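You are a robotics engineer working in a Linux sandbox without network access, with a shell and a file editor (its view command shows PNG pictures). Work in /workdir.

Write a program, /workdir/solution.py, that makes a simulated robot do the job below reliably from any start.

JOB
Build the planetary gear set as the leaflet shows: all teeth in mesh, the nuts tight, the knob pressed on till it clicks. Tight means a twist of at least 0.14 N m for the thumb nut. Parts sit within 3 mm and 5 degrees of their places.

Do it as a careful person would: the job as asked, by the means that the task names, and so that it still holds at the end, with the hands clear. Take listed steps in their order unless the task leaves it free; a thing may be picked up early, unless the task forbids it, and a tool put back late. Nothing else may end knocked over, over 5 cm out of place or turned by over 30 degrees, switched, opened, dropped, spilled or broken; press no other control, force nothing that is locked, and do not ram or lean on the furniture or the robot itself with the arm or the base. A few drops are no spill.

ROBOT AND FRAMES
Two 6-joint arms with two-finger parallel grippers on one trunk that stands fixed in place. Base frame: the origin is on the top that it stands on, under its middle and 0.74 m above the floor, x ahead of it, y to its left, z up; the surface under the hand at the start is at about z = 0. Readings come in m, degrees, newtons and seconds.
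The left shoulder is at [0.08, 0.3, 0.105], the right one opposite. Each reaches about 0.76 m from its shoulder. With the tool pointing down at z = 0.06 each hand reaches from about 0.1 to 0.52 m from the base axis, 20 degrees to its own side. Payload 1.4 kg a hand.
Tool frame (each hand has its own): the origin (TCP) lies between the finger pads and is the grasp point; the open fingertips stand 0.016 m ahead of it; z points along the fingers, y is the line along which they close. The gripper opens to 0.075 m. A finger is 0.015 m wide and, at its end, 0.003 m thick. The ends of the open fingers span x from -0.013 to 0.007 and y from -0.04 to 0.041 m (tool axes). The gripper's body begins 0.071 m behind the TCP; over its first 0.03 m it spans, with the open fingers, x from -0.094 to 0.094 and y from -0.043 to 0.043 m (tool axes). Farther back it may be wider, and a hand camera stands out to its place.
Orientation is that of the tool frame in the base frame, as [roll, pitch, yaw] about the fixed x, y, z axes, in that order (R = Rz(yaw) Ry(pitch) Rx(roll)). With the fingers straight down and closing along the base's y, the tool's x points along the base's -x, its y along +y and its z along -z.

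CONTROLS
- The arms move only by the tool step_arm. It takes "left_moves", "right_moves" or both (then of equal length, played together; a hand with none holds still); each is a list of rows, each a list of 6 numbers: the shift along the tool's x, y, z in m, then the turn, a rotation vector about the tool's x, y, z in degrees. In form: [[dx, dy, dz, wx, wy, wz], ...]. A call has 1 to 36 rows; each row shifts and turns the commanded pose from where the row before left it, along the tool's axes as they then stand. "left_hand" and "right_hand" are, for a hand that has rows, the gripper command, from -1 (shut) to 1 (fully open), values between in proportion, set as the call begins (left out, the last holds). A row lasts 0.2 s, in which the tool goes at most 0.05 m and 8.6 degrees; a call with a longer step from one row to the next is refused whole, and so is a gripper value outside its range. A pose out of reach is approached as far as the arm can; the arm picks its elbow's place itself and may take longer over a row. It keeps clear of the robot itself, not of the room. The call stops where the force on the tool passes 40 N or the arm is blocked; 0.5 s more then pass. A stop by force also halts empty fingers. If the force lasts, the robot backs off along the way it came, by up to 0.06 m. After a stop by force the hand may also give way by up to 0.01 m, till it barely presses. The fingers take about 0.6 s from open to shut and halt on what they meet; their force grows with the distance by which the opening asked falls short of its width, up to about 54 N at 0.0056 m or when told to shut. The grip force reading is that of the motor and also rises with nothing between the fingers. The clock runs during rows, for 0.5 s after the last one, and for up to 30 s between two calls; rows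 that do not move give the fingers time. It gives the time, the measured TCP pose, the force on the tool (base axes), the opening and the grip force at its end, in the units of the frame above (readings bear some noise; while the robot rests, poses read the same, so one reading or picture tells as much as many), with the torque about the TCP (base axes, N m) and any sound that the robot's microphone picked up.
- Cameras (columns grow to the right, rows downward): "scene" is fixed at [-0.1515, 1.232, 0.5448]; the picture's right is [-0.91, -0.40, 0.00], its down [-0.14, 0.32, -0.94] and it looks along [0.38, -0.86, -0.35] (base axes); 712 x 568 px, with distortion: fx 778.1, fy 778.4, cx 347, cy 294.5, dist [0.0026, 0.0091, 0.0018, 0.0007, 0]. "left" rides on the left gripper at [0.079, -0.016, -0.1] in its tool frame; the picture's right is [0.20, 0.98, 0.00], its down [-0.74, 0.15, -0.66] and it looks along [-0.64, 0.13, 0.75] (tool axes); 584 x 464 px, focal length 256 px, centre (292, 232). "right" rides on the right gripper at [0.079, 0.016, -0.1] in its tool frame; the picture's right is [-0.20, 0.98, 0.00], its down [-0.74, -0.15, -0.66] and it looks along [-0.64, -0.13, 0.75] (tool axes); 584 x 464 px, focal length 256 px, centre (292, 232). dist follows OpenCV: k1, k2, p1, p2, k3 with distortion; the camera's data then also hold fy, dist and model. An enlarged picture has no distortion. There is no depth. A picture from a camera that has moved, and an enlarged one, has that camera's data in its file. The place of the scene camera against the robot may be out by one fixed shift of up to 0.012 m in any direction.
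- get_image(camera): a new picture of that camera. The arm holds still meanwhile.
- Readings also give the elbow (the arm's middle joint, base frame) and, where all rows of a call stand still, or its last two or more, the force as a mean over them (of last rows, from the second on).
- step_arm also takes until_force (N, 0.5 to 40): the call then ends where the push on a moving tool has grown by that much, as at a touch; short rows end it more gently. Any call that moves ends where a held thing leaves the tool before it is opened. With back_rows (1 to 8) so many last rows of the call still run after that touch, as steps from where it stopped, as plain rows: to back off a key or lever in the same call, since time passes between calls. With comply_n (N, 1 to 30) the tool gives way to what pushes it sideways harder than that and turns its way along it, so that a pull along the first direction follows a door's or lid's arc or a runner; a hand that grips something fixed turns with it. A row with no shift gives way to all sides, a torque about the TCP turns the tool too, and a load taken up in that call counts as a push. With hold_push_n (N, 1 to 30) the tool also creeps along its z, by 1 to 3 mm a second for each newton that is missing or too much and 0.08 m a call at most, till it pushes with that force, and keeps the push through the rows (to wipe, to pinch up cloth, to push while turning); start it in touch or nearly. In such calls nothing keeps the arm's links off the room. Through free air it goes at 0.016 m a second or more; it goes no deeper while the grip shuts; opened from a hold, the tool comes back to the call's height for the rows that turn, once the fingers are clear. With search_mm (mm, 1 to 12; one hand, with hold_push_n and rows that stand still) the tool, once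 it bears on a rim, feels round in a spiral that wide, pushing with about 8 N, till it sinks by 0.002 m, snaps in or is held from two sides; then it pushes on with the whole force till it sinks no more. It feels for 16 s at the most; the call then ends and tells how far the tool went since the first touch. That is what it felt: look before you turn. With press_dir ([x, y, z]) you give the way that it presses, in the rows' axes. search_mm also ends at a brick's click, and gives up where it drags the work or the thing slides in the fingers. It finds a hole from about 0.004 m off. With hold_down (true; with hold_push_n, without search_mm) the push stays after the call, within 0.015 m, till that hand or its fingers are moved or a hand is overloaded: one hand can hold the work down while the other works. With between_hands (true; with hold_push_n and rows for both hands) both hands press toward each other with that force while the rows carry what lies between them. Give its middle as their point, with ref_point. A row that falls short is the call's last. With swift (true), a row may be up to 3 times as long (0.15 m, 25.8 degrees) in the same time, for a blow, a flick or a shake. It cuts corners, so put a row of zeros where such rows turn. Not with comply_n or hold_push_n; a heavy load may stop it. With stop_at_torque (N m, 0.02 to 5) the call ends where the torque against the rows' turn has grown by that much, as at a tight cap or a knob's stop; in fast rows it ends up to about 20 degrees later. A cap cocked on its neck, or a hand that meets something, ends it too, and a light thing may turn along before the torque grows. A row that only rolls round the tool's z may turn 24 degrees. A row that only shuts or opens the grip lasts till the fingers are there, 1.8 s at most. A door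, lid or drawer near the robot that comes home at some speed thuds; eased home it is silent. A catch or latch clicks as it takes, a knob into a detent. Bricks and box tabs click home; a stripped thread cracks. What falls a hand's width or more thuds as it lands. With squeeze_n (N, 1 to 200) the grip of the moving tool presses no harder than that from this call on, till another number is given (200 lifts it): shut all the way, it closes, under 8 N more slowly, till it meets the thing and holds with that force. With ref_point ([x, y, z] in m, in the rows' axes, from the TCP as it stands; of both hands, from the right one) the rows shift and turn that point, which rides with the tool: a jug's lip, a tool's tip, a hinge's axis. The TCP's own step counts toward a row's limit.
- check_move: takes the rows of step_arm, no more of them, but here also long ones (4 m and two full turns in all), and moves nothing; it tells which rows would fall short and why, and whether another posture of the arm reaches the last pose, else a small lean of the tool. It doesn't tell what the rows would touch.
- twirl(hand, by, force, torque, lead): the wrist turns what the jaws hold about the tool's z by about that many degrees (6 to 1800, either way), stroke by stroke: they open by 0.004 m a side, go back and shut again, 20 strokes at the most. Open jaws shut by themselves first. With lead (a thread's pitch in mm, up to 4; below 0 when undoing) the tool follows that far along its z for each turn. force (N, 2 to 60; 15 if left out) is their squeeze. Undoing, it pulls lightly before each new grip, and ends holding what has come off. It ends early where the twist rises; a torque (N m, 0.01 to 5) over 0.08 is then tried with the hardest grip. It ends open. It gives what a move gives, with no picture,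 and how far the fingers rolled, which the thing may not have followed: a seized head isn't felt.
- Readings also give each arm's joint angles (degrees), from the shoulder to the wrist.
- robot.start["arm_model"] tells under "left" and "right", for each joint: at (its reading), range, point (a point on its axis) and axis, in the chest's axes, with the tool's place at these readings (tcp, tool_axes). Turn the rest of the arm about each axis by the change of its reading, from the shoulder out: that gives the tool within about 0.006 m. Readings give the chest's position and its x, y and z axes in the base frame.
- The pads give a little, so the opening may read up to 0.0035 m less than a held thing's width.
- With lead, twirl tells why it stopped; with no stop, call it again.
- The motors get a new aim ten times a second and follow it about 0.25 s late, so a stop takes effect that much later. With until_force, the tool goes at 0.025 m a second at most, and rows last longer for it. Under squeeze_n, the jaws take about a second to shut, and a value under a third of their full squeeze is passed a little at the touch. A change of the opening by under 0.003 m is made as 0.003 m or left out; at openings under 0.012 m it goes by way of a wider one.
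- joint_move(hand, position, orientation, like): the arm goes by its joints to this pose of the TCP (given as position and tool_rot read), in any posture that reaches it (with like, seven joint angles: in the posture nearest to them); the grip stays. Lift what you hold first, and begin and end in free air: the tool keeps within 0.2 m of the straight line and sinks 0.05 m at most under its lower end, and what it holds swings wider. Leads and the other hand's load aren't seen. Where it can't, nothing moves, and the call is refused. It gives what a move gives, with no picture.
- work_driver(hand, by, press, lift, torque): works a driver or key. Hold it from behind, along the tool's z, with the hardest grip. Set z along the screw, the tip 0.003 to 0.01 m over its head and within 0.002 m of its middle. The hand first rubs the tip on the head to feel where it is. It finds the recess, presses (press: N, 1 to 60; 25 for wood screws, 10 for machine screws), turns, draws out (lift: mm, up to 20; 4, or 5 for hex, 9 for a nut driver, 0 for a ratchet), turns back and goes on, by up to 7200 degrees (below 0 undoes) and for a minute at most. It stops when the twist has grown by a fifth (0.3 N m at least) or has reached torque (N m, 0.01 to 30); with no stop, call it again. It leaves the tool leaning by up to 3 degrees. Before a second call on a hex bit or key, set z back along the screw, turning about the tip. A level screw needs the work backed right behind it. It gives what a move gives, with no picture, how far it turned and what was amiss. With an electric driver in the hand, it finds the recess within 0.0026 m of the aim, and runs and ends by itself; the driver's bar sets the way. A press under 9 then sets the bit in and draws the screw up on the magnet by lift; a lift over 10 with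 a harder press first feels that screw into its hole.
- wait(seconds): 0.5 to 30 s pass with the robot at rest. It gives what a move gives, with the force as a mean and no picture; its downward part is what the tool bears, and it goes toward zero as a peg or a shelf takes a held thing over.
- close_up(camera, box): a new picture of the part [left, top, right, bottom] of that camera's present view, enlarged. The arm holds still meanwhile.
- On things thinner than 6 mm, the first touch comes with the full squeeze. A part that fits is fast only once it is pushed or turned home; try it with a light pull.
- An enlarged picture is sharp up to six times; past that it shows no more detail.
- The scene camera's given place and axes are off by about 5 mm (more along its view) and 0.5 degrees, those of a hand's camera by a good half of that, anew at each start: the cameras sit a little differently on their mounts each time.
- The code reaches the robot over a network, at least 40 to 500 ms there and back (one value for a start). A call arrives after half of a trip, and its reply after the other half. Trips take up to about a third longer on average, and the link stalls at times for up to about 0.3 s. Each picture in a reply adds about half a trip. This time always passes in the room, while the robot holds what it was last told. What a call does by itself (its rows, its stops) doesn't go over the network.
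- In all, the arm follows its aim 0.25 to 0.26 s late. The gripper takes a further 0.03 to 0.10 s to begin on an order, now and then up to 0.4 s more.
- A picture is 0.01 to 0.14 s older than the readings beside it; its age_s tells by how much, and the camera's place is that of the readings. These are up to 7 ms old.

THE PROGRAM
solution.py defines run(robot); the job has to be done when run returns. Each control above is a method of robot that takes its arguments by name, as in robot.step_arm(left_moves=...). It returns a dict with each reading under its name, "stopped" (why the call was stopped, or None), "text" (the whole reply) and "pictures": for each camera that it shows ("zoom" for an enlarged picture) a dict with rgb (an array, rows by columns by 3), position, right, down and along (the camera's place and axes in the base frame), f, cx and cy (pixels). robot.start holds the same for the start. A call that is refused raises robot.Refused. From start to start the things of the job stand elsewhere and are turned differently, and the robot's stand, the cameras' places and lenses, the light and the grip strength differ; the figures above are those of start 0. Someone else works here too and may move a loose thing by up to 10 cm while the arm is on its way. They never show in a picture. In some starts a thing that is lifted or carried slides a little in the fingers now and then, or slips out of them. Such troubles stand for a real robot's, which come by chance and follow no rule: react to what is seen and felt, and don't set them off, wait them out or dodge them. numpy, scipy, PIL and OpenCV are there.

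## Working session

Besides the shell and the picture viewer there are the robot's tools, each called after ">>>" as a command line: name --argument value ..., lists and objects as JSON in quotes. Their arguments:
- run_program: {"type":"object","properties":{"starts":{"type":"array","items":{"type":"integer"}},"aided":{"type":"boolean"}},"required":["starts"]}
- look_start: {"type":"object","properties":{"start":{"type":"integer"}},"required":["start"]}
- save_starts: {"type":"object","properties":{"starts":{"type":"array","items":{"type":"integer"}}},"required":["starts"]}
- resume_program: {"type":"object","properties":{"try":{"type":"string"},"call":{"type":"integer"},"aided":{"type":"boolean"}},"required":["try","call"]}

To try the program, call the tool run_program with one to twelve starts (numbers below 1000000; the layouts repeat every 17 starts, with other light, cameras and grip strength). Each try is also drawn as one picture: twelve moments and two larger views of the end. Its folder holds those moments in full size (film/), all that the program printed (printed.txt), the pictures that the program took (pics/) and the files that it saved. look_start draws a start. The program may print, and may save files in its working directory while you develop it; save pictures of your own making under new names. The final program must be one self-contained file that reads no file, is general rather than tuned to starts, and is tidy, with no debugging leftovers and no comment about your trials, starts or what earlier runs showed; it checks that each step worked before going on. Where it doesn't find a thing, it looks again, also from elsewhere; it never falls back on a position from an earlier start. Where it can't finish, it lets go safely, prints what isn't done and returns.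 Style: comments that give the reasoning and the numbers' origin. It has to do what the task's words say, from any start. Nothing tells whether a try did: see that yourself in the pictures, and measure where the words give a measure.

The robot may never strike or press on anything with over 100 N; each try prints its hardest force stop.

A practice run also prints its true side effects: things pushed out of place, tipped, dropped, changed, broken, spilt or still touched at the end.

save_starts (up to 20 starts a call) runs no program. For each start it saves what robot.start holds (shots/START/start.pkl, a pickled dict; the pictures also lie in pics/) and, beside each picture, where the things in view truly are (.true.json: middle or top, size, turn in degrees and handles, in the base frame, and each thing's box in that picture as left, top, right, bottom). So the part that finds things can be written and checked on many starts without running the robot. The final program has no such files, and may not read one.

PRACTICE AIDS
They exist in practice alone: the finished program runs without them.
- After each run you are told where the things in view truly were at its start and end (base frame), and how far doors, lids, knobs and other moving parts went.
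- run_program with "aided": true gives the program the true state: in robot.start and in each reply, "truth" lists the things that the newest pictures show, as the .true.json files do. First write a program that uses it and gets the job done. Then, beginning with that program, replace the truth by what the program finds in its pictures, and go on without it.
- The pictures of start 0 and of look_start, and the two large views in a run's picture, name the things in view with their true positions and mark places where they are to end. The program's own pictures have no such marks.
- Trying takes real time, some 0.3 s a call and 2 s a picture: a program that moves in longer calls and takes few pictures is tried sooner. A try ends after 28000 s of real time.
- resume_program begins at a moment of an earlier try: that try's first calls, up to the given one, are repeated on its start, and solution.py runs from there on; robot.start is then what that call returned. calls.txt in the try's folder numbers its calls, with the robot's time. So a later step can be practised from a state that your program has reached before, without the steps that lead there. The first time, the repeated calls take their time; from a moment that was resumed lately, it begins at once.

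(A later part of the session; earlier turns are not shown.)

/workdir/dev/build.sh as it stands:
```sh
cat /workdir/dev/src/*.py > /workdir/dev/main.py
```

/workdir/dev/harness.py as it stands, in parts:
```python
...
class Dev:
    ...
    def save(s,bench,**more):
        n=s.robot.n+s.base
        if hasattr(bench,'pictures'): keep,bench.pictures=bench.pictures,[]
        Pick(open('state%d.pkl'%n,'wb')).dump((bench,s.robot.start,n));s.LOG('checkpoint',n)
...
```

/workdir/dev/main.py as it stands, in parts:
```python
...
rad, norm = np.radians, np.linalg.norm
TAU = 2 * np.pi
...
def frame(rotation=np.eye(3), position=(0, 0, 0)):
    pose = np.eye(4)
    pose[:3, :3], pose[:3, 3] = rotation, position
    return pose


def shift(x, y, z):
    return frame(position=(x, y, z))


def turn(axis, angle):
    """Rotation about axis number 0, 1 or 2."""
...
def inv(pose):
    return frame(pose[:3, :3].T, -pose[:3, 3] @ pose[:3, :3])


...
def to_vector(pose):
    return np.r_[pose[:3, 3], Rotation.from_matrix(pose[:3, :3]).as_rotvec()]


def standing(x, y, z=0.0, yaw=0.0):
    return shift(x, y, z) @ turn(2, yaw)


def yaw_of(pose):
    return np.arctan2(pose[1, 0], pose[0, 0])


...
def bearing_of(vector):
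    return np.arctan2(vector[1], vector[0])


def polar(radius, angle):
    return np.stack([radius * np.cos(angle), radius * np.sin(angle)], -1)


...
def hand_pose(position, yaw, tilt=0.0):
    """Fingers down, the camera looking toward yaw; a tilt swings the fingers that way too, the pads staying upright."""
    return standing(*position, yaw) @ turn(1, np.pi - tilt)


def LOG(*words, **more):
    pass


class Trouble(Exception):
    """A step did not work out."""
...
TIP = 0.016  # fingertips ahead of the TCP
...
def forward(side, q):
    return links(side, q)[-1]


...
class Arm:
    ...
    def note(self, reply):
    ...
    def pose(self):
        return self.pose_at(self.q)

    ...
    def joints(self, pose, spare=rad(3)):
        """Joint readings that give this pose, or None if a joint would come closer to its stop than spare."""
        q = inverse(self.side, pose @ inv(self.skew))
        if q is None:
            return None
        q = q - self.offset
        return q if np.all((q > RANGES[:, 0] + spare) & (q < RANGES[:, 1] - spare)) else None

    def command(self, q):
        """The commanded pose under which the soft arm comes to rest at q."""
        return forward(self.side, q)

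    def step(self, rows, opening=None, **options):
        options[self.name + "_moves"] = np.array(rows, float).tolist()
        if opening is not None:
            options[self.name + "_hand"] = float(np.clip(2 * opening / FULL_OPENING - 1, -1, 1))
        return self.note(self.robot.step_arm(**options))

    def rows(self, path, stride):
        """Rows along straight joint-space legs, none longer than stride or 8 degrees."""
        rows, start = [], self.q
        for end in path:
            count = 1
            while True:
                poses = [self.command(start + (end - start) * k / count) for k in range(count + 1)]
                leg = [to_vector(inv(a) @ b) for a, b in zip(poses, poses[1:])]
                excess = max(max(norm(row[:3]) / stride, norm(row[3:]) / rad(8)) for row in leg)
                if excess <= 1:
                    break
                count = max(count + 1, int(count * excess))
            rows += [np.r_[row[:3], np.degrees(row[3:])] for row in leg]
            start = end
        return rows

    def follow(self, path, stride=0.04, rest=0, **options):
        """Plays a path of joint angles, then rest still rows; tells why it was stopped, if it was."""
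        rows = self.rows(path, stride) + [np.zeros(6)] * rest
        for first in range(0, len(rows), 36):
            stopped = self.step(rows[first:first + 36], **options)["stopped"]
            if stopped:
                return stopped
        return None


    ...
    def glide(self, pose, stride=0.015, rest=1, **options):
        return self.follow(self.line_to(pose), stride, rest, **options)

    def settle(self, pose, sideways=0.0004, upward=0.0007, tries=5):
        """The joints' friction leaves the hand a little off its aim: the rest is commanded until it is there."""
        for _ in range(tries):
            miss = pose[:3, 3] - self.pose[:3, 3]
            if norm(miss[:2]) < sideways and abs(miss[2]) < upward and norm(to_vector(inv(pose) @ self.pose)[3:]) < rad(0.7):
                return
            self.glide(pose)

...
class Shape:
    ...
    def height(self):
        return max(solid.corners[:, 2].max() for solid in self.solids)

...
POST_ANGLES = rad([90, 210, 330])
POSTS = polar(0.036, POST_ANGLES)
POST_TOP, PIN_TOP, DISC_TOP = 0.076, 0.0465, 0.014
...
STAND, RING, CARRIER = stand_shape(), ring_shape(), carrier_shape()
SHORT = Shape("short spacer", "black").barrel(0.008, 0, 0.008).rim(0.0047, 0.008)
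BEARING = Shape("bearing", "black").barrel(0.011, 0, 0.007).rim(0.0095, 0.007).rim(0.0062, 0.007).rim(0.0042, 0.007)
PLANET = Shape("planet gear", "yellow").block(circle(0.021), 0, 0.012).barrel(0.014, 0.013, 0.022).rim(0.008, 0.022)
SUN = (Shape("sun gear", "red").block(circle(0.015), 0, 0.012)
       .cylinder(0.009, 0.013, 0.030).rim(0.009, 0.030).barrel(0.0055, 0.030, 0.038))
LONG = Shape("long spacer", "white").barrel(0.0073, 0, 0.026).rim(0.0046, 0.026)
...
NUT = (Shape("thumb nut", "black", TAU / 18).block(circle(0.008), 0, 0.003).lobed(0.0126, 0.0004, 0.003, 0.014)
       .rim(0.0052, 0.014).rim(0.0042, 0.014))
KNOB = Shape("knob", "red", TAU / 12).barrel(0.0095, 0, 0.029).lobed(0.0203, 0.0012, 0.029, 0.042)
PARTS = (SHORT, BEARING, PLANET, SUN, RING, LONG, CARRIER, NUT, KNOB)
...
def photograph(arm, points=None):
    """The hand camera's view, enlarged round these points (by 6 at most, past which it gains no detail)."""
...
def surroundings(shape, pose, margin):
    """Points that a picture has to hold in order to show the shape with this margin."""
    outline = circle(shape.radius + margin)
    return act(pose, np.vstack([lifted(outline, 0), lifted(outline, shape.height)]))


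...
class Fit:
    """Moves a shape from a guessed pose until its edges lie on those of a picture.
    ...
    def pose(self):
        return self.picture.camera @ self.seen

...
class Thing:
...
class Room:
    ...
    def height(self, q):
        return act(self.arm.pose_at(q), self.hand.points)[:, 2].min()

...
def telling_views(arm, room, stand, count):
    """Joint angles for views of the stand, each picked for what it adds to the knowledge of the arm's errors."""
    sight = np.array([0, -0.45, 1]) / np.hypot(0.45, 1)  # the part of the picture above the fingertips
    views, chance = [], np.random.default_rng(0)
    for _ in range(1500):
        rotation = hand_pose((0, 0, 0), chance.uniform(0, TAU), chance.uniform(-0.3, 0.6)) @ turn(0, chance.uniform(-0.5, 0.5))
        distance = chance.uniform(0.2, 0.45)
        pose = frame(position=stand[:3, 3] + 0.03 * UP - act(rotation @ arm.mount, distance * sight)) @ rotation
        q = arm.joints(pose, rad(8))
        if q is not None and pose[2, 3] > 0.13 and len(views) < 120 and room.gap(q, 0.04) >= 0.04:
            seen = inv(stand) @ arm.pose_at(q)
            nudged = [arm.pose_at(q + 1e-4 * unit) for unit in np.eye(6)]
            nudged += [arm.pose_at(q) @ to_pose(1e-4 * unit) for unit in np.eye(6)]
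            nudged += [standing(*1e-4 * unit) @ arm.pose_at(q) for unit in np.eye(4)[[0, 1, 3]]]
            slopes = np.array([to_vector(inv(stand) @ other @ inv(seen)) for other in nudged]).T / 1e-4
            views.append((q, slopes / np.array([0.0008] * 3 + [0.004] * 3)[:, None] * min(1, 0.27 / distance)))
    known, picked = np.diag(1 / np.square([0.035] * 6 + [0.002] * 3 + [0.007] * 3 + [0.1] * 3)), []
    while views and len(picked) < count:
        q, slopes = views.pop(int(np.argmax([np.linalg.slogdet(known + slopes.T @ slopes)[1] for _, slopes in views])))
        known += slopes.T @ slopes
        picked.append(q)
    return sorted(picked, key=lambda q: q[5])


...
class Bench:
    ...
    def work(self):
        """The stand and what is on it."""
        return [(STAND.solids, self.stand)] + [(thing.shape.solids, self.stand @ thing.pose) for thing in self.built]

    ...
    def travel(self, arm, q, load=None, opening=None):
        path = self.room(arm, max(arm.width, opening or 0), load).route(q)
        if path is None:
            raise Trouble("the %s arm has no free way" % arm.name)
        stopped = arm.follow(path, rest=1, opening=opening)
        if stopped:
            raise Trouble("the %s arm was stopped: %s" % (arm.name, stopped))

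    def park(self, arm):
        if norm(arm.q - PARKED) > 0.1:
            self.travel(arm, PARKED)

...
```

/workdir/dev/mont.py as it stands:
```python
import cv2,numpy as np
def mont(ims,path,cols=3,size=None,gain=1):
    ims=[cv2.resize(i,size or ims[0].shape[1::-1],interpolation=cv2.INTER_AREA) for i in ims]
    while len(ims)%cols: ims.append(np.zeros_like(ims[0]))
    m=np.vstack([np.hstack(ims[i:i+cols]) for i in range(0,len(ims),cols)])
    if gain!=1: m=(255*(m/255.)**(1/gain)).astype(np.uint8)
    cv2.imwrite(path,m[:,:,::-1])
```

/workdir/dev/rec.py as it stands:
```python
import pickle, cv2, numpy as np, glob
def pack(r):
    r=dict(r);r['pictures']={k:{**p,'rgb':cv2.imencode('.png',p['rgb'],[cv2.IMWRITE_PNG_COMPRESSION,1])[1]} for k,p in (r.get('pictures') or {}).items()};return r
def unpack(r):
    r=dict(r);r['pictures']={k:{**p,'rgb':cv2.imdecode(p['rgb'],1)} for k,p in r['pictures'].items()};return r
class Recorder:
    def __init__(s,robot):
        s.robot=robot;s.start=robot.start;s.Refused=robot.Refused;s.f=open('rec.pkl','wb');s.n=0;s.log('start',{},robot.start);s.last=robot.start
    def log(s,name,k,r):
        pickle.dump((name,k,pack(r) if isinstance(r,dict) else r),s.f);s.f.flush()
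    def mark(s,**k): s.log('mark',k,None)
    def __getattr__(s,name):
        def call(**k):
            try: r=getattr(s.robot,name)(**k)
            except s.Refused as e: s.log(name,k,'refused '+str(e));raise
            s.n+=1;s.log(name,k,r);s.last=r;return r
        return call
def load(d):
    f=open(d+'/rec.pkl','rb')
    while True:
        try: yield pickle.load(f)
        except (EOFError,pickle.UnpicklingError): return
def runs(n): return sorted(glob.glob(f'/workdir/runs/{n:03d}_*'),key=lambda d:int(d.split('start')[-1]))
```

```bash
cd /workdir/dev; python3 - <<'E'
p='src/20_arm.py';s=open(p).read()
s=s.replace('''    def command(self, q):
        """The commanded pose under which the soft arm comes to rest at q."""
        return forward(self.side, q)

''','').replace("self.command(start + (end - start) * k / count)","forward(self.side, start + (end - start) * k / count)")
s=s.replace("def follow(self, path, stride=0.04, rest=0, **options)","def follow(self, path, stride=0.04, rest=0, opening=None, **options)").replace("self.step(rows[first:first + 36], **options)","self.step(rows[first:first + 36], opening, **options)")
open(p,'w').write(s)
p='src/55_calib.py';s=open(p).read()
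s=s.replace("range(1500)","range(4000)").replace("chance.uniform(-0.3, 0.6)","chance.uniform(-0.3, 0.8)").replace("chance.uniform(0.2, 0.45)","chance.uniform(0.2, 0.3 + 0.4 * norm(stand[:2, 3] - arm.base))")
s=s.replace("        q = arm.joints(pose, rad(8))\n        if q is not None and pose[2, 3] > 0.13 and len(views) < 120 and","        q = arm.joints(pose, rad(8)) if pose[2, 3] > 0.13 and len(views) < 120 else None\n        if q is not None and")
open(p,'w').write(s)
E
cat > src/70_handle.py <<'E'


# ---------------------------------------------------------------- picking up and putting down


class Grip:
    """How a part is held: its width there, the fingertips' height over its foot, and the sites (x, y, yaw) on it."""

    def __init__(self, width, height, sites=None):
        self.width, self.height = width, height
        self.sites = sites or [(0, 0, yaw) for yaw in rad(np.arange(0, 360, 15))]

    def tool(self, site, tilt):
        """The tool's pose in the part's frame. A tilted hand stands on the camera-side corner of its fingertips."""
        x, y, yaw = site
        behind = 0.0068 * (1 - tilt / rad(60))
        return standing(x, y, self.height, yaw) @ shift(-behind, 0, 0) @ turn(1, np.pi - tilt) @ shift(-0.0075, 0, -TIP)


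GRIPS = {
    SHORT: Grip(0.016, 0.0015),
    BEARING: Grip(0.022, 0.001),
    PLANET: Grip(0.028, 0.0145),
    SUN: Grip(0.018, 0.02),
    RING: Grip(0.0133, 0.004, [(*polar(0.0612, angle), angle + way * TAU / 4) for angle in rad(np.arange(0, 360, 15)) for way in (-1, 1)]),
    LONG: Grip(0.0146, 0.017),
    CARRIER: Grip(0.021, 0.001, [(*polar(0.03, angle), angle) for angle in POST_ANGLES]),
    NUT: Grip(0.026, 0.004),
    KNOB: Grip(0.042, 0.030),
}
PLAY = 0.012  # how much wider than a part the fingers stand when they come down round it
TILTS = rad([0, 10, 20, 30, 40, 50])
LOOK_BACK = shift(0, 0, -0.05)


def levelled(pose):
    return standing(*pose[:3, 3], yaw_of(pose))


def grasps(bench, arm, thing, tilts):
    """Ways (site, tilt) for this arm to take the thing, the best first: upright, roomy and near."""
    grip, found = GRIPS[thing.shape], []
    room = bench.room(arm, grip.width + PLAY, without=thing)
    for tilt in tilts:
        for site in grip.sites:
            tool = thing.pose @ grip.tool(site, tilt)
            low, high = arm.joints(tool, rad(6)), arm.joints(tool @ LOOK_BACK, rad(6))
            if low is not None and high is not None:
                gap = min(room.gap(low, 0.015), room.gap(high, 0.015))
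                if gap > 0.003:
                    found.append((tilt / rad(10) - gap / 0.005 + 0.3 * abs(low[5]), site, tilt))
        if len(found) > 3:
            break
    return [way[1:] for way in sorted(found, key=lambda way: way[0])]


def sight(bench, arm, thing, search):
    """Fits a loose part in an enlarged picture. The table's level is known to some 1.5 mm."""
    shape = thing.shape
    picture = photograph(arm, surroundings(shape, thing.pose, search + 0.002))
    doubt = (0.01, 0.01, 0.0015, 0.005, 0.005, 0.2 if shape.period else 1e-4)
    turns = np.arange(0, shape.period, shape.period / 4) if shape.period and shape is not CARRIER and search > 0.005 else [0]
    fits = [Fit(picture, shape, thing.pose @ turn(2, angle), doubt, search=search) for angle in turns]
    fit = max(fits, key=lambda fit: fit.quality)
    LOG('sight', shape.name, (fit.pose[:3, 3] - thing.pose[:3, 3]) * 1e3, 'z', fit.pose[2, 3] * 1e3, fit=fit)
    return fit


def pick(bench, arm, thing, site, tilt):
    """Takes the thing off the table; gives it as a load, with its pose in the tool's frame."""
    grip = GRIPS[thing.shape]
    hold = grip.tool(site, tilt)
    yaw = yaw_of(thing.pose)
    bench.travel(arm, arm.joints(thing.pose @ hold @ LOOK_BACK), opening=grip.width + PLAY)
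    thing.pose = levelled(sight(bench, arm, thing, 0.015).pose)
    aim = standing(*thing.pose[:3, 3], yaw if thing.shape is not CARRIER else yaw_of(thing.pose)) @ hold
    arm.glide(aim @ shift(0, 0, -0.005 - thing.shape.height + grip.height))
    thing.pose = levelled(sight(bench, arm, thing, 0.003).pose)
    aim = standing(*thing.pose[:3, 3], yaw if thing.shape is not CARRIER else yaw_of(thing.pose)) @ hold
    arm.glide(aim)
    arm.settle(aim, 0.0008, 0.0006)
    LOG('at grasp', (arm.pose[:3, 3] - aim[:3, 3]) * 1e3, arm.force)
    arm.grip(0)
    load = Thing(thing.shape, inv(arm.pose) @ thing.pose)
    LOG('closed', arm.width * 1e3, arm.reply[arm.name + '_grip_force'], (arm.pose[:3, 3] - aim[:3, 3]) * 1e3, arm.force)
    load.pose[1, 3] = inv(hold)[1, 3]
    bench.loose.remove(thing)
    LOG('lift', arm.glide(arm.pose @ LOOK_BACK), arm.width * 1e3)
    inspect(arm, load)
    return load


def inspect(arm, load, picture=None):
    """Finds how the load lies in the fingers."""
    picture = picture or photograph(arm, surroundings(load.shape, arm.pose @ load.pose, 0.004))
    doubt = (0.001, 0.001, 0.001, 0.01, 0.01, 0.1 if load.shape.period else 1e-4)
    fit = Fit(picture, load.shape, picture.tool @ load.pose, doubt, search=0.002)
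    seen = inv(picture.tool) @ fit.pose
    LOG('held', load.shape.name, (seen[:3, 3] - load.pose[:3, 3]) * 1e3, np.degrees(load.pose[:3, :3] @ to_vector(inv(load.pose) @ seen)[3:]), fit=fit)
    load.pose = seen
    return fit


def seatings(bench, arm, shape, hold, seats, entry):
    """Of the given seats (poses in the stand's frame), those that the hand can serve from entry down, the best first."""
    room, found = bench.room(arm, GRIPS[shape].width + 0.005), []
    for seat in seats:
        path = [arm.joints(shift(0, 0, z - seat[2, 3]) @ bench.stand @ seat @ hold, rad(5)) for z in np.linspace(entry + 0.012, seat[2, 3], 4)]
        if all(q is not None for q in path):
            gap = min(room.gap(q, 0.006) for q in path)
            if gap > 0.0005:
                found.append((0.3 * abs(path[0][5]) - gap / 0.002, seat))
    return [seat for _, seat in sorted(found, key=lambda way: way[0])]


def view_stand(bench, arm, load=None):
    """The stand's pose as this arm sees it from where it is: its remaining errors cancel near here."""
    picture = photograph(arm, surroundings(STAND, bench.stand, -0.02))
    cover = bench.work()[1:] + ([(load.shape.solids, arm.pose @ load.pose)] if load else [])
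    fit = Fit(picture, STAND, bench.stand, (0.003, 0.003, 0.002, 0.004, 0.004, 0.01), cover, search=0.004)
    LOG('stand', to_vector(inv(bench.stand) @ fit.pose) * 1e3, fit=fit)
    return fit


def mount(bench, arm, load, seats, entry):
    seat = seatings(bench, arm, load.shape, inv(load.pose), seats, entry)[0]
    stand = bench.stand

    def at(z):
        return stand @ shift(0, 0, z - seat[2, 3]) @ seat @ inv(load.pose)

    bench.travel(arm, arm.joints(at(entry + 0.012)), load)
    arm.glide(at(entry + 0.006))
    stand = view_stand(bench, arm, load).pose
    inspect(arm, load)
    arm.settle(at(entry + 0.003))
    LOG('above', (arm.pose[:3, 3] - at(entry + 0.003)[:3, 3]) * 1e3, arm.force, picture=photograph(arm, surroundings(load.shape, arm.pose @ load.pose, 0.004)))
    for z in (entry - 0.007, seat[2, 3] + 0.012, seat[2, 3] - 0.002):
        stopped = arm.glide(at(z), 0.006, 2)
        LOG('down', z * 1e3, stopped, (arm.pose[:3, 3] - at(z)[:3, 3]) * 1e3, arm.force, arm.width * 1e3)
        if arm.pose[2, 3] - at(z)[2, 3] > 0.005:
            LOG('blocked', picture=photograph(arm, surroundings(load.shape, arm.pose @ load.pose, 0.02)))
            raise Trouble('blocked')
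    arm.grip(GRIPS[load.shape].width + 0.005)
    arm.glide(at(POST_TOP + 0.008 - GRIPS[load.shape].height))
    thing = Thing(load.shape, seat)
    picture = photograph(arm, surroundings(load.shape, stand @ seat, 0.012))
    fit = Fit(picture, load.shape, stand @ seat, (0.001, 0.001, 0.003, 0.01, 0.01, 1e-4), bench.work(), search=0.002)
    LOG('placed', to_vector(inv(stand @ seat) @ fit.pose) * 1e3, fit=fit)
    bench.built.append(thing)
E
sh build.sh; cat > ../solution.py <<'E'
import sys; sys.path.insert(0,'/workdir/dev')
from harness import *
from main import *
def run(robot):
    D=Dev(robot);b=D.load('/workdir/runs/014_start0/state137.pkl');a=b.arms[0]
    b.loose=[t for t in b.loose if t.weight>.3]
    for shape,z in((SHORT,.014),(BEARING,.022),(PLANET,.022)):
        for post in POSTS:
            t=min([t for t in b.loose if t.shape is shape],key=lambda t:norm(t.place-a.base))
            site,tilt=grasps(b,a,t,TILTS)[0];D.LOG('====',shape.name,t.place*1e3,np.degrees([site[2],tilt]))
            load=pick(b,a,t,site,tilt)
            mount(b,a,load,[standing(*post,z,y) for y in rad(np.arange(0,360,15))],POST_TOP)
            a.note(D.robot.wait(seconds=.5));D.save(b)
E
tail -3 ../runs/014_start0/calls.txt
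```

```text
135 168.4 s close_up
136 175.6 s step_arm
137 181.2 s wait
```

>>> resume_program --try "runs/014_start0" --call 137

```text
start 0: the program crashed; ended at 417 s after 182 calls; force stops 0; side effects: wg planet1 is still touched; picture: runs/015_start0/film.png
truly, at the start (base frame, m): gear stand middle [0.32, 0.087, 0.038], turned -87.0 degrees; short spacer middle [0.435, 0.359, 0.004], turned -168.0 degrees; sealed bearing middle [0.42, 0.491, 0.004], turned 102.0 degrees; planet gear middle [0.343, 0.309, 0.011], turned -128.0 degrees; sun gear middle [0.254, 0.222, 0.019], turned 26.0 degrees; short spacer middle [0.33, 0.201, 0.004], turned 150.0 degrees; sealed bearing middle [0.203, 0.444, 0.004], turned -86.0 degrees; ring gear middle [0.366, -0.306, 0.009], turned 55.0 degrees; planet gear middle [0.181, 0.219, 0.011], turned -20.0 degrees; short spacer middle [0.401, -0.061, 0.004], turned -57.0 degrees; sealed bearing middle [0.45, 0.271, 0.004], turned 144.0 degrees; planet gear middle [0.455, 0.097, 0.011], turned 20.0 degrees; long spacer middle [0.182, -0.164, 0.013], turned 70.0 degrees; thumb nut middle [0.449, -0.068, 0.007], turned -129.0 degrees; thumb nut middle [0.468, 0.176, 0.007], turned 72.0 degrees; hand knob middle [0.511, 0.431, 0.021], turned -164.0 degrees
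truly, at the end (base frame, m): gear stand middle [0.32, 0.087, 0.038], turned -87.0 degrees; short spacer middle [0.3, 0.117, 0.018], turned -180.0 degrees; sealed bearing middle [0.304, 0.055, 0.026], turned 16.0 degrees; planet gear middle [0.343, 0.309, 0.011], turned -128.0 degrees; sun gear middle [0.254, 0.222, 0.019], turned 26.0 degrees; short spacer middle [0.356, 0.09, 0.018], turned 63.0 degrees; sealed bearing middle [0.356, 0.09, 0.025], turned -175.0 degrees; ring gear middle [0.366, -0.306, 0.009], turned 55.0 degrees; planet gear middle [0.36, 0.09, 0.04], turned -32.0 degrees; short spacer middle [0.304, 0.055, 0.018], turned -71.0 degrees; sealed bearing middle [0.3, 0.117, 0.026], turned 177.0 degrees; planet gear middle [0.455, 0.097, 0.011], turned 20.0 degrees; thumb nut middle [0.468, 0.176, 0.007], turned 72.0 degrees; hand knob middle [0.511, 0.431, 0.021], turned -164.0 degrees; leaflet middle [0.614, 0.133, 0.133], turned -89.0 degrees
Traceback (most recent call last):
  File "solution.py", line 12, in run
    mount(b,a,load,[standing(*post,z,y) for y in rad(np.arange(0,360,15))],POST_TOP)
    ~~~~~^^^^^^^^^^^^^^^^^^^^^^^^^^^^^^^^^^^^^^^^^^^^^^^^^^^^^^^^^^^^^^^^^^^^^^^^^^^
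  File "/workdir/dev/main.py", line 1182, in mount
    raise Trouble('blocked')
main.Trouble: blocked
```

```bash
cd /workdir/runs/015_start0; cat log.txt | cut -c1-150; cat > /workdir/dev/show.py <<'E'
import sys,glob,cv2
from mont import mont
d=glob.glob('/workdir/runs/*'+sys.argv[1])[-1] if not sys.argv[1].startswith('/') else sys.argv[1]
ks=[]
for a in sys.argv[2].split(','):
    ks+=list(range(int(a.split('-')[0]),int(a.split('-')[-1])+1))
ims=[]
for k in ks:
    for f in glob.glob(d+'/fits/%03d_*'%k):
        im=cv2.resize(cv2.imread(f)[:,:,::-1],(584,464));cv2.putText(im,f.split('/')[-1][:-4],(4,20),0,.7,(255,255,0),2);ims.append(im)
c=int(sys.argv[3]) if len(sys.argv)>3 else 3
mont(ims,'/workdir/dev/a.png',c,size=(min(584,1600//c),min(464,1271//c)),gain=1.4)
E
cd /workdir/dev; python3 show.py 015_start0 1-7,22-26 4
```

```text
137 ==== short spacer [336. 201.] [60.  0.]
139 sight short spacer [-0.8 -0.3 -1.9] z -1.9 q0.78 n105 #1
141 sight short spacer [-0.1 -0.3 -0.1] z -1.98 q0.78 n105 #2
142 at grasp [-0.1  0.1  0.4] [-0.2  0.9  3.6]
143 closed 15 54.3 [0.3 0.1 0.4] [0.3 0.4 2.5]
144 lift None 14.6
145 held short spacer [-1.   0.7  0.6] [0.3 0.2 0. ] q0.61 n69 #3
148 stand [-1.2 -0.6  0.3 -4.3 -3.7 -2.1] q0.87 n389 #4
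149 held short spacer [-0.1 -0.   0.2] [-0.1  0.   0. ] q0.58 n69 #5
155 above [ 0.6 -0.4  0.9] [-0.3 -1.1  0.6] #6
156 down 69 None [ 0.3 -0.1  1.2] [ 1.9 -1.2  1.1] 14.6
157 down 26 None [ 0.7 -0.1  0.9] [ 0.  -0.4  1.2] 14.6
158 down 12 None [ 0.5 -0.2  0.1] [ 1.8 -0.9  2.2] 14.6
161 placed [-0.4 -1.1 -0.4  3.1 -1.2  0. ] q0.94 n66 #7
162 checkpoint 162
162 ==== short spacer [440.7 359.1] [30.  0.]
164 sight short spacer [-0.3 -0.1 -0.8] z -0.836 q0.69 n105 #8
166 sight short spacer [ 0.4  0.2 -0.7] z -1.49 q0.64 n105 #9
172 at grasp [ 0.4 -0.   0.9] [ 2.4 -0.6  2.8]
173 closed 15 53.9 [0.2 0.7 0.7] [2.4 0.5 4.2]
174 lift None 14.6
175 held short spacer [-0.6  0.6  0.3] [ 0.4  0.3 -0. ] q0.61 n70 #10
178 stand [-0.  -1.5  0.1 -4.1 -2.1 -3.5] q0.90 n471 #11
179 held short spacer [-0. -0.  0.] [ 0.2  0.1 -0. ] q0.61 n70 #12
185 above [-0.5  0.6 -1.1] [-3.1  2.2 -1.5] #13
186 down 69 None [1.  0.1 3.4] [ 1.2 -0.2  2. ] 14.6
187 down 26 None [ 0.3  0.3 -1.2] [0.2 0.2 0.4] 14.6
188 down 12 None [0.2 0.2 0.6] [0.6 0.2 0.8] 14.6
191 placed [-0.6  0.5 -0.6  1.9  0.3  0. ] q0.80 n66 #14
192 checkpoint 192
192 ==== short spacer [403.2 -64.3] [330.  20.]
194 sight short spacer [2.8 0.6 0.3] z 0.288 q0.90 n105 #15
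196 sight short spacer [1.4 1.6 0.8] z 1.04 q0.85 n105 #16
198 at grasp [ 0.5  0.  -0. ] [-1.1  0.7  0.1]
199 closed 14.4 54.5 [ 0.6 -0.1  0.1] [ 0.7 -0.8  0.5]
200 lift None 14.4
201 held short spacer [ 0.2  0.5 -0.2] [-0.1  0.5  0. ] q0.66 n74 #17
204 stand [-0.2  0.4 -0.  -2.7 -5.1  0.3] q0.83 n443 #18
205 held short spacer [-0.1  0.1  0.2] [ 0.   0.3 -0. ] q0.67 n73 #19
209 above [ 0.3  0.2 -0.6] [0.4 0.1 0. ] #20
210 down 69 None [ 0.8 -1.   1.1] [ 1.4 -1.8  1. ] 14.4
211 down 26 None [ 0.9 -0.9  2. ] [ 0.1 -0.5  1.4] 14.4
212 down 12 None [ 0.5 -1.   1.1] [ 0.2 -0.2  1.8] 14.4
215 placed [ 0.8  0.1 -0.7 -1.1 14.7  0. ] q0.85 n62 #21
216 checkpoint 216
216 ==== bearing [208.2 448.2] [45.  0.]
218 sight bearing [-0.1 -1.7 -1.5] z -1.54 q0.76 n178 #22
220 sight bearing [ 0.3 -0.1  0.7] z -0.849 q0.71 n178 #23
226 at grasp [0.2 0.2 1.1] [-1.1  0.9  7.6]
227 closed 20.3 53.6 [-1.   1.7  0.6] [-1.   0.1  7.5]
228 lift None 20.3
229 held bearing [-0.5  0.4  0.1] [ 0.1 -0.1 -0. ] q0.78 n147 #24
232 stand [-1.6 -0.3  0.3 -3.2 -2.6  1.1] q0.86 n401 #25
233 held bearing [-0.2  0.1  0.4] [-0.7 -0.3 -0. ] q0.70 n148 #26
237 above [-0.1  0.4 -0.1] [-1.1  0.4 -0.3] #27
238 down 69 None [-0.3 -0.6  1.6] [ 1.4 -1.2  0.6] 20.3
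239 down 34 None [ 0.6 -0.6 -0. ] [-0.   0.2  0. ] 20.3
240 down 20 None [ 0.4 -0.1  0.5] [ 2.  -1.6  2.4] 20.3
243 placed [ 0.3 -0.2 -0.5 -5.2 -2.7 -0. ] q0.80 n153 #28
244 checkpoint 244
244 ==== bearing [455.4 271.2] [285.   0.]
246 sight bearing [-0.  -0.5 -2. ] z -1.95 q0.67 n178 #29
248 sight bearing [ 0.4 -1.3 -0.9] z -2.86 q0.67 n178 #30
254 at grasp [-0.1  0.2  2. ] [ 1.7 -0.5  6.9]
255 closed 20.5 53.8 [-1.8 -0.3  1.8] [ 0.1 -0.3  7.5]
256 lift None 20.5
257 held bearing [-0.1  0.6 -0.2] [-0.2 -0.3  0. ] q0.65 n150 #31
260 stand [-0.8 -1.6  0.  -5.9 -0.1 -4.3] q0.92 n428 #32
261 held bearing [-0.   0.1  0. ] [-0.6  0.4 -0. ] q0.59 n150 #33
263 above [ 0.1 -0.3  0.4] [ 1.7 -1.9  0.1] #34
264 down 69 None [1.2 0.2 2.4] [ 1.5 -1.2  0.8] 20.5
265 down 34 None [ 0.4 -1.1  0.5] [ 0.9 -0.2  1. ] 20.5
266 down 20 None [ 0.6 -0.5  0.6] [ 0.2 -0.6  0.8] 20.5
269 placed [ 0.1  0.1 -1.3  2.6  1.9 -0. ] q0.79 n154 #35
270 checkpoint 270
270 ==== bearing [426.9 492.9] [30.  0.]
272 sight bearing [-1.  -1.4 -0.7] z -0.721 q0.73 n178 #36
274 sight bearing [ 0.4  0.1 -0.5] z -1.26 q0.66 n178 #37
280 at grasp [0.5 0.5 1.8] [-0.6 -0.1  5.2]
281 closed 20.3 53.7 [-0.3  1.4  1.6] [-1.6 -0.6  3.8]
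282 lift None 20.3
283 held bearing [ 0.6  0.6 -0.2] [-0.2 -0.1 -0. ] q0.69 n149 #38
286 stand [-0.8 -0.7  0.3 -7.1 -4.4 -1.7] q0.87 n450 #39
287 held bearing [ 0.1  0.  -0. ] [-0.4 -0.2 -0. ] q0.66 n149 #40
290 above [ 0.1 -0.1 -0.5] [0.2 0.4 0.1] #41
291 down 69 None [ 0.7  0.1 -0.8] [ 0.8 -1.2  0.9] 20.3
292 down 34 None [ 0.4 -0.4  1.8] [ 0.2 -0.6  1.1] 20.3
293 down 20 None [-0.  -0.7  0.2] [ 1.3 -1.1  1.2] 20.3
296 placed [-0.1  0.3 -0.9  1.2  0.2  0. ] q0.83 n154 #42
297 checkpoint 297
297 ==== planet gear [186.2 221.7] [15.  0.]
299 sight planet gear [-2.6 -3.   3.6] z 3.63 q0.72 n125 #43
301 sight planet gear [-1.2 -0.6  0.9] z 4.53 q0.52 n126 #44
302 at grasp [ 0.3 -0.3  0.1] [0.5 0.3 0.6]
303 closed 26.5 54.1 [ 0.2  0.1 -0.1] [ 0.5 -0.6  0.7]
304 lift None 26.5
305 held planet gear [-0.1 -0.2  1.1] [ 0.5  0.3 -0. ] q0.51 n104 #45
308 stand [-0.9 -0.8  0.2 -2.5 -5.3 -2. ] q0.82 n331 #46
309 held planet gear [ 1.2 -0.6 -1.7] [0.  0.4 0. ] q0.50 n104 #47
315 above [ 0.5 -0.4  1.1] [-1.7 -0.1 -0.5] #48
316 down 69 None [-0.2  0.3 -0.3] [ 1.3 -1.1  0.7] 26.5
317 down 34 None [ 0.7 -0.6  2.6] [ 0.5 -0.2  0.5] 26.5
318 down 20 None [-0.3 -1.  13.5] [ 2.6 -1.1  9.7] 26.5
319 blocked #49
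```

View /workdir/dev/a.png

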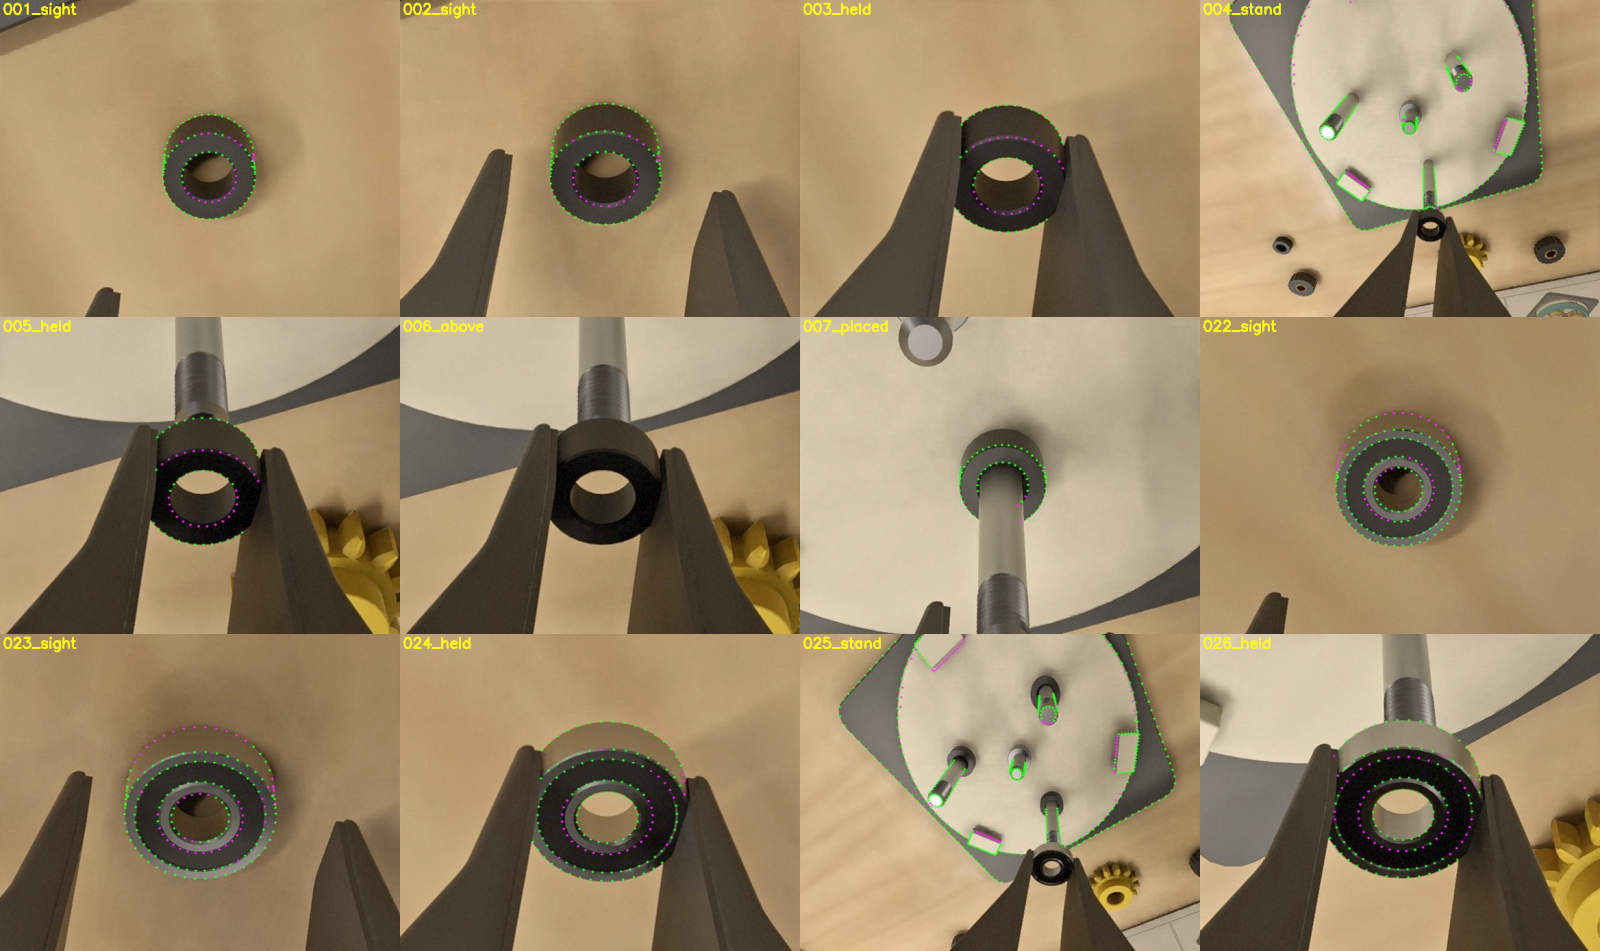

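```bash
cd /workdir/dev; python3 show.py 015_start0 43-45,47-49 3
```

```text
(no output)
```

View /workdir/dev/a.png

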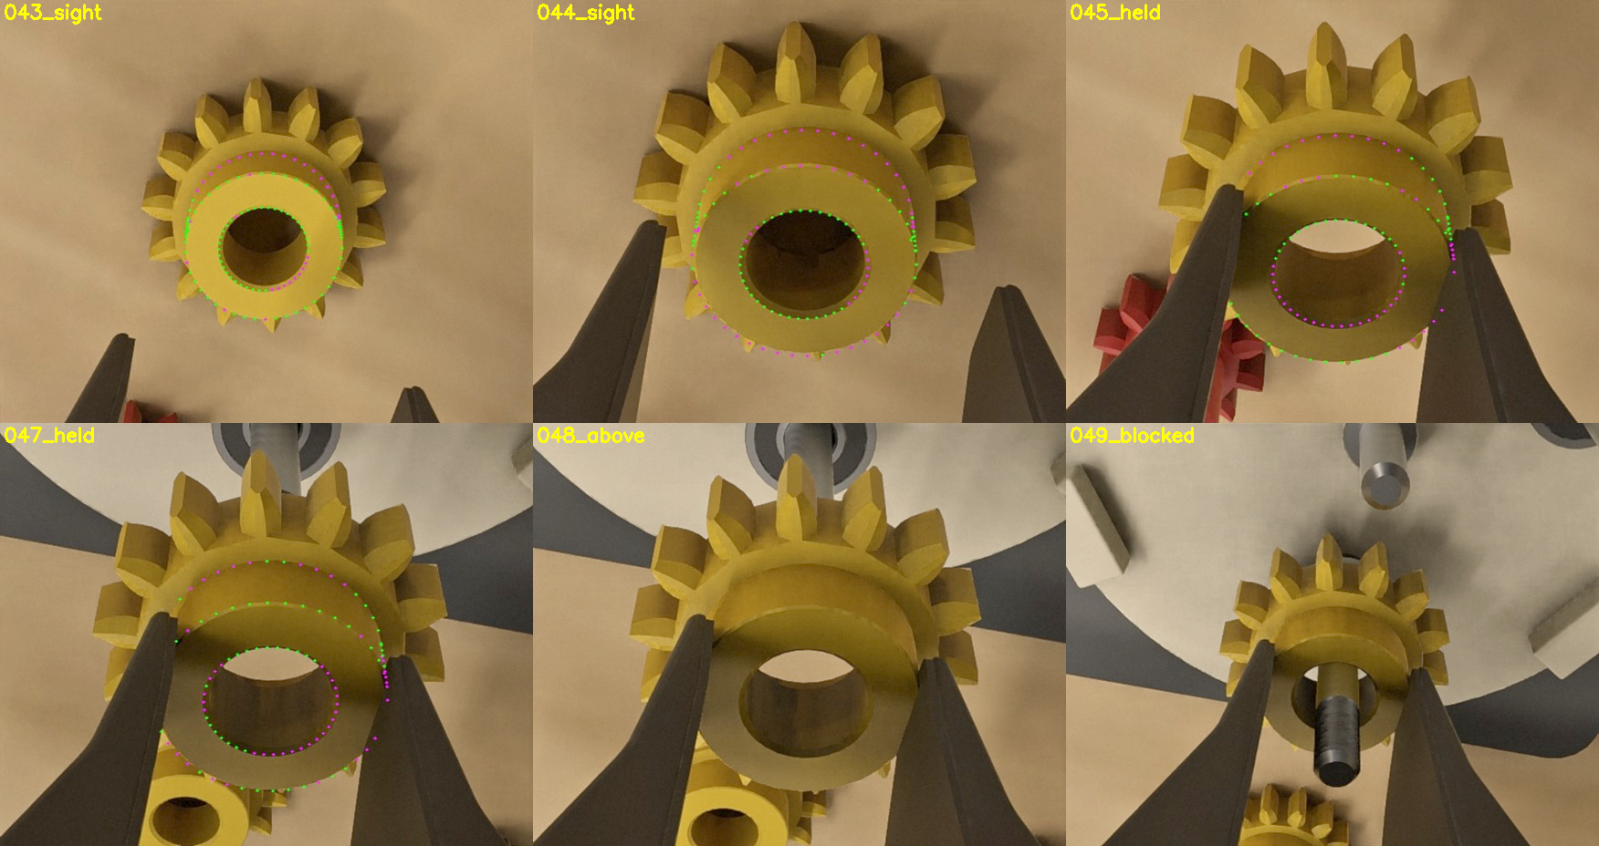

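```bash
cd /workdir/dev; cat > ../solution.py <<'E'
import sys; sys.path.insert(0,'/workdir/dev')
from harness import *
from main import *
def run(robot):
    D=Dev(robot);b=D.load('/workdir/runs/014_start0/state137.pkl')
    b.loose=[t for t in b.loose if t.weight>.3];out=[]
    for a in b.arms:
      for shape in PARTS:
        t=min([t for t in b.loose if t.shape is shape],key=lambda t:min(abs(norm(t.place-x.base)-.28) for x in b.arms))
        if min(b.arms,key=lambda x:norm(t.place-x.base)) is not a: continue
        room=b.room(a,.075);az=bearing_of(t.place-a.base)
        for tilt,yaw,back in((0,-60,.04),(0,60,.04),(-35,0,.05),(-35,90,.05),(30,0,.04),(30,-45,.05),(0,0,.02)):
            back+=.05*(shape is RING)+.02*(shape is CARRIER)
            T=hand_pose((*t.place,TIP+shape.height*.8),az+rad(yaw),rad(tilt))@shift(0,0,-back);q=a.joints(T)
            if q is None or room.gap(q)<.008 or room.height(q)<.02: continue
            try: b.travel(a,q)
            except Trouble as e: D.LOG(e);continue
            p=photograph(a,surroundings(shape,t.pose,.005));D.LOG(shape.name,tilt,yaw,picture=p)
            out.append(dict(shape=shape.name,rgb=p.rgb,f=p.f,centre=p.centre,camera=p.camera,tool=p.tool,pose=t.pose,width=p.width))
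      b.park(a)
    pickle.dump(out,open('views.pkl','wb'))
E
```

```text
(no output)
```

>>> resume_program --try "runs/014_start0" --call 137

```text
start 0: the program ran to its end; ended at 366 s after 96 calls; force stops 0; side effects: none; picture: runs/016_start0/film.png
truly, at the start (base frame, m): gear stand middle [0.32, 0.087, 0.038], turned -87.0 degrees; short spacer middle [0.435, 0.359, 0.004], turned -168.0 degrees; sealed bearing middle [0.42, 0.491, 0.004], turned 102.0 degrees; planet gear middle [0.343, 0.309, 0.011], turned -128.0 degrees; sun gear middle [0.254, 0.222, 0.019], turned 26.0 degrees; short spacer middle [0.33, 0.201, 0.004], turned 150.0 degrees; sealed bearing middle [0.203, 0.444, 0.004], turned -86.0 degrees; ring gear middle [0.366, -0.306, 0.009], turned 55.0 degrees; planet gear middle [0.181, 0.219, 0.011], turned -20.0 degrees; short spacer middle [0.401, -0.061, 0.004], turned -57.0 degrees; sealed bearing middle [0.45, 0.271, 0.004], turned 144.0 degrees; planet gear middle [0.455, 0.097, 0.011], turned 20.0 degrees; long spacer middle [0.182, -0.164, 0.013], turned 70.0 degrees; thumb nut middle [0.449, -0.068, 0.007], turned -129.0 degrees; thumb nut middle [0.468, 0.176, 0.007], turned 72.0 degrees; hand knob middle [0.511, 0.431, 0.021], turned -164.0 degrees
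truly, at the end (base frame, m): gear stand middle [0.32, 0.087, 0.038], turned -87.0 degrees; short spacer middle [0.435, 0.359, 0.004], turned -168.0 degrees; sealed bearing middle [0.42, 0.491, 0.004], turned 102.0 degrees; planet gear middle [0.343, 0.309, 0.011], turned -128.0 degrees; sun gear middle [0.254, 0.222, 0.019], turned 26.0 degrees; long spacer middle [0.247, -0.126, 0.013], turned 120.0 degrees; short spacer middle [0.33, 0.201, 0.004], turned 150.0 degrees; sealed bearing middle [0.203, 0.444, 0.004], turned -86.0 degrees; ring gear middle [0.366, -0.306, 0.009], turned 55.0 degrees; planet gear middle [0.181, 0.219, 0.011], turned -20.0 degrees; long spacer middle [0.274, -0.174, 0.013], turned 106.0 degrees; short spacer middle [0.401, -0.061, 0.004], turned -57.0 degrees; sealed bearing middle [0.45, 0.271, 0.004], turned 144.0 degrees; planet gear middle [0.455, 0.097, 0.011], turned 20.0 degrees; carrier plate middle [0.168, 0.018, 0.004], turned 15.0 degrees; thumb nut middle [0.449, -0.068, 0.007], turned -129.0 degrees
```

```bash
cd /workdir/dev; cat ../runs/016_start0/log.txt | tr '\n' ';'; python3 show.py 016_start0 15-20 3
```

```text
139 short spacer 0 -60 #1;141 short spacer 0 60 #2;143 short spacer -35 90 #3;145 short spacer 30 0 #4;147 short spacer 30 -45 #5;149 short spacer 0 0 #6;151 bearing 0 -60 #7;153 bearing 0 60 #8;155 bearing -35 90 #9;157 bearing 30 -45 #10;159 bearing 0 0 #11;161 planet gear 0 -60 #12;163 planet gear 0 60 #13;165 planet gear -35 90 #14;167 planet gear 30 0 #15;169 planet gear 30 -45 #16;171 planet gear 0 0 #17;173 sun gear 0 -60 #18;175 sun gear 0 60 #19;177 sun gear -35 90 #20;179 sun gear 30 -45 #21;181 sun gear 0 0 #22;183 carrier 0 -60 #23;185 carrier 0 60 #24;187 carrier 30 0 #25;189 carrier 30 -45 #26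;191 carrier 0 0 #27;193 knob 30 0 #28;195 knob 30 -45 #29;198 ring gear 0 -60 #30;200 ring gear 0 60 #31;202 ring gear -35 90 #32;204 ring gear 30 0 #33;206 ring gear 30 -45 #34;208 ring gear 0 0 #35;210 long spacer 0 -60 #36;212 long spacer 0 60 #37;214 long spacer -35 90 #38;216 long spacer 30 0 #39;218 long spacer 30 -45 #40;220 long spacer 0 0 #41;222 thumb nut 0 -60 #42;224 thumb nut 0 60 #43;226 thumb nut -35 90 #44;228 thumb nut 30 0 #45;230 thumb nut 30 -45 #46;232 thumb nut 0 0 #47;
```

View /workdir/dev/a.png

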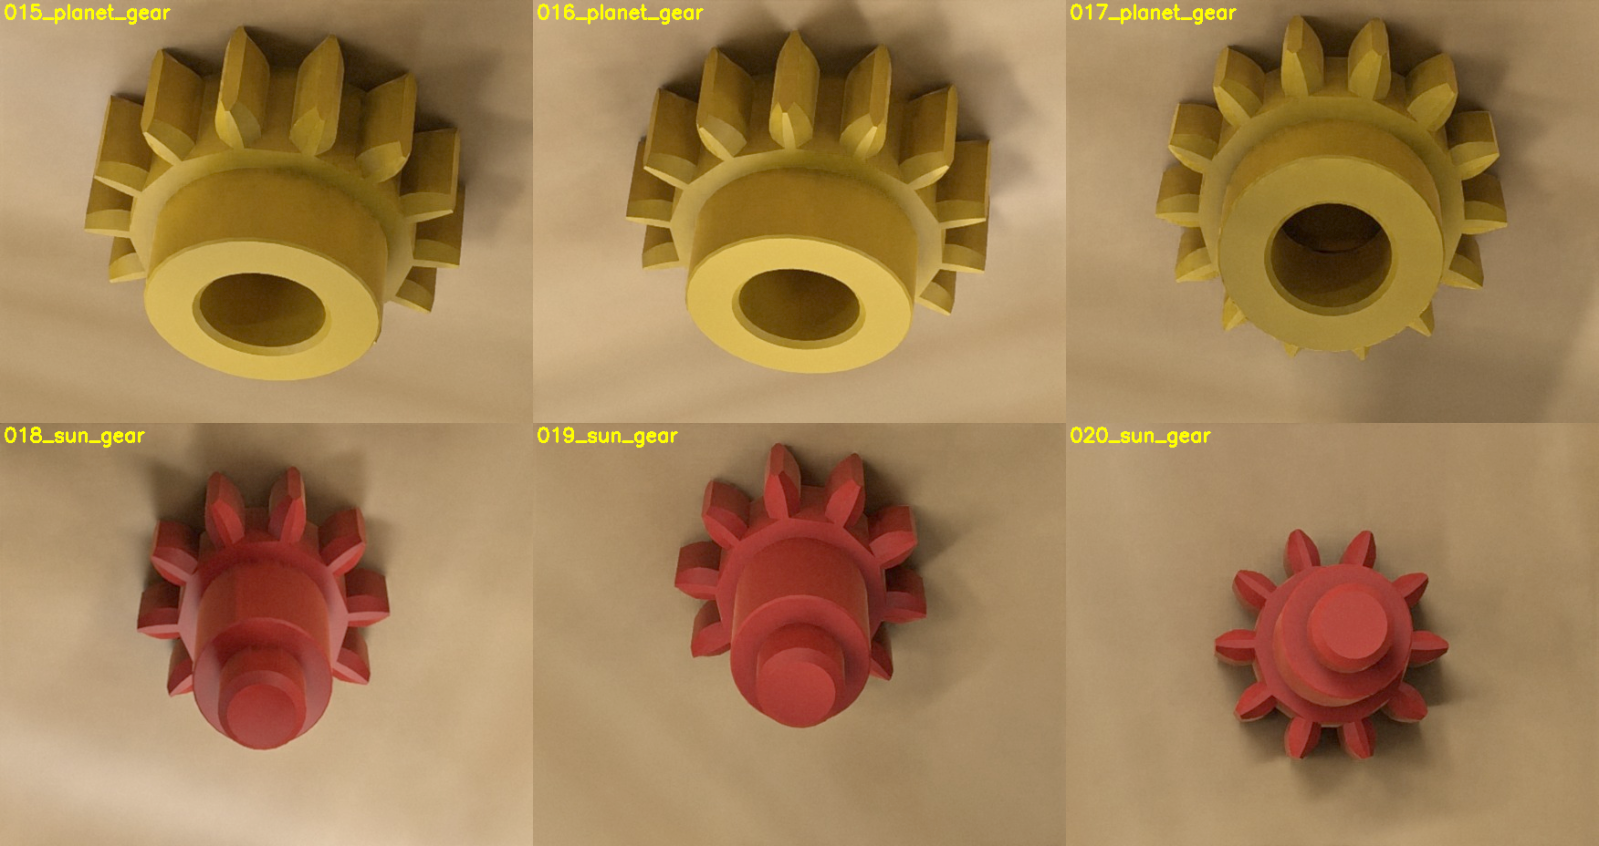

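```bash
cd /workdir/dev; python3 show.py 016_start0 21,25,27-29,32,33,39,41,45,46,44 4
```

```text
(no output)
```

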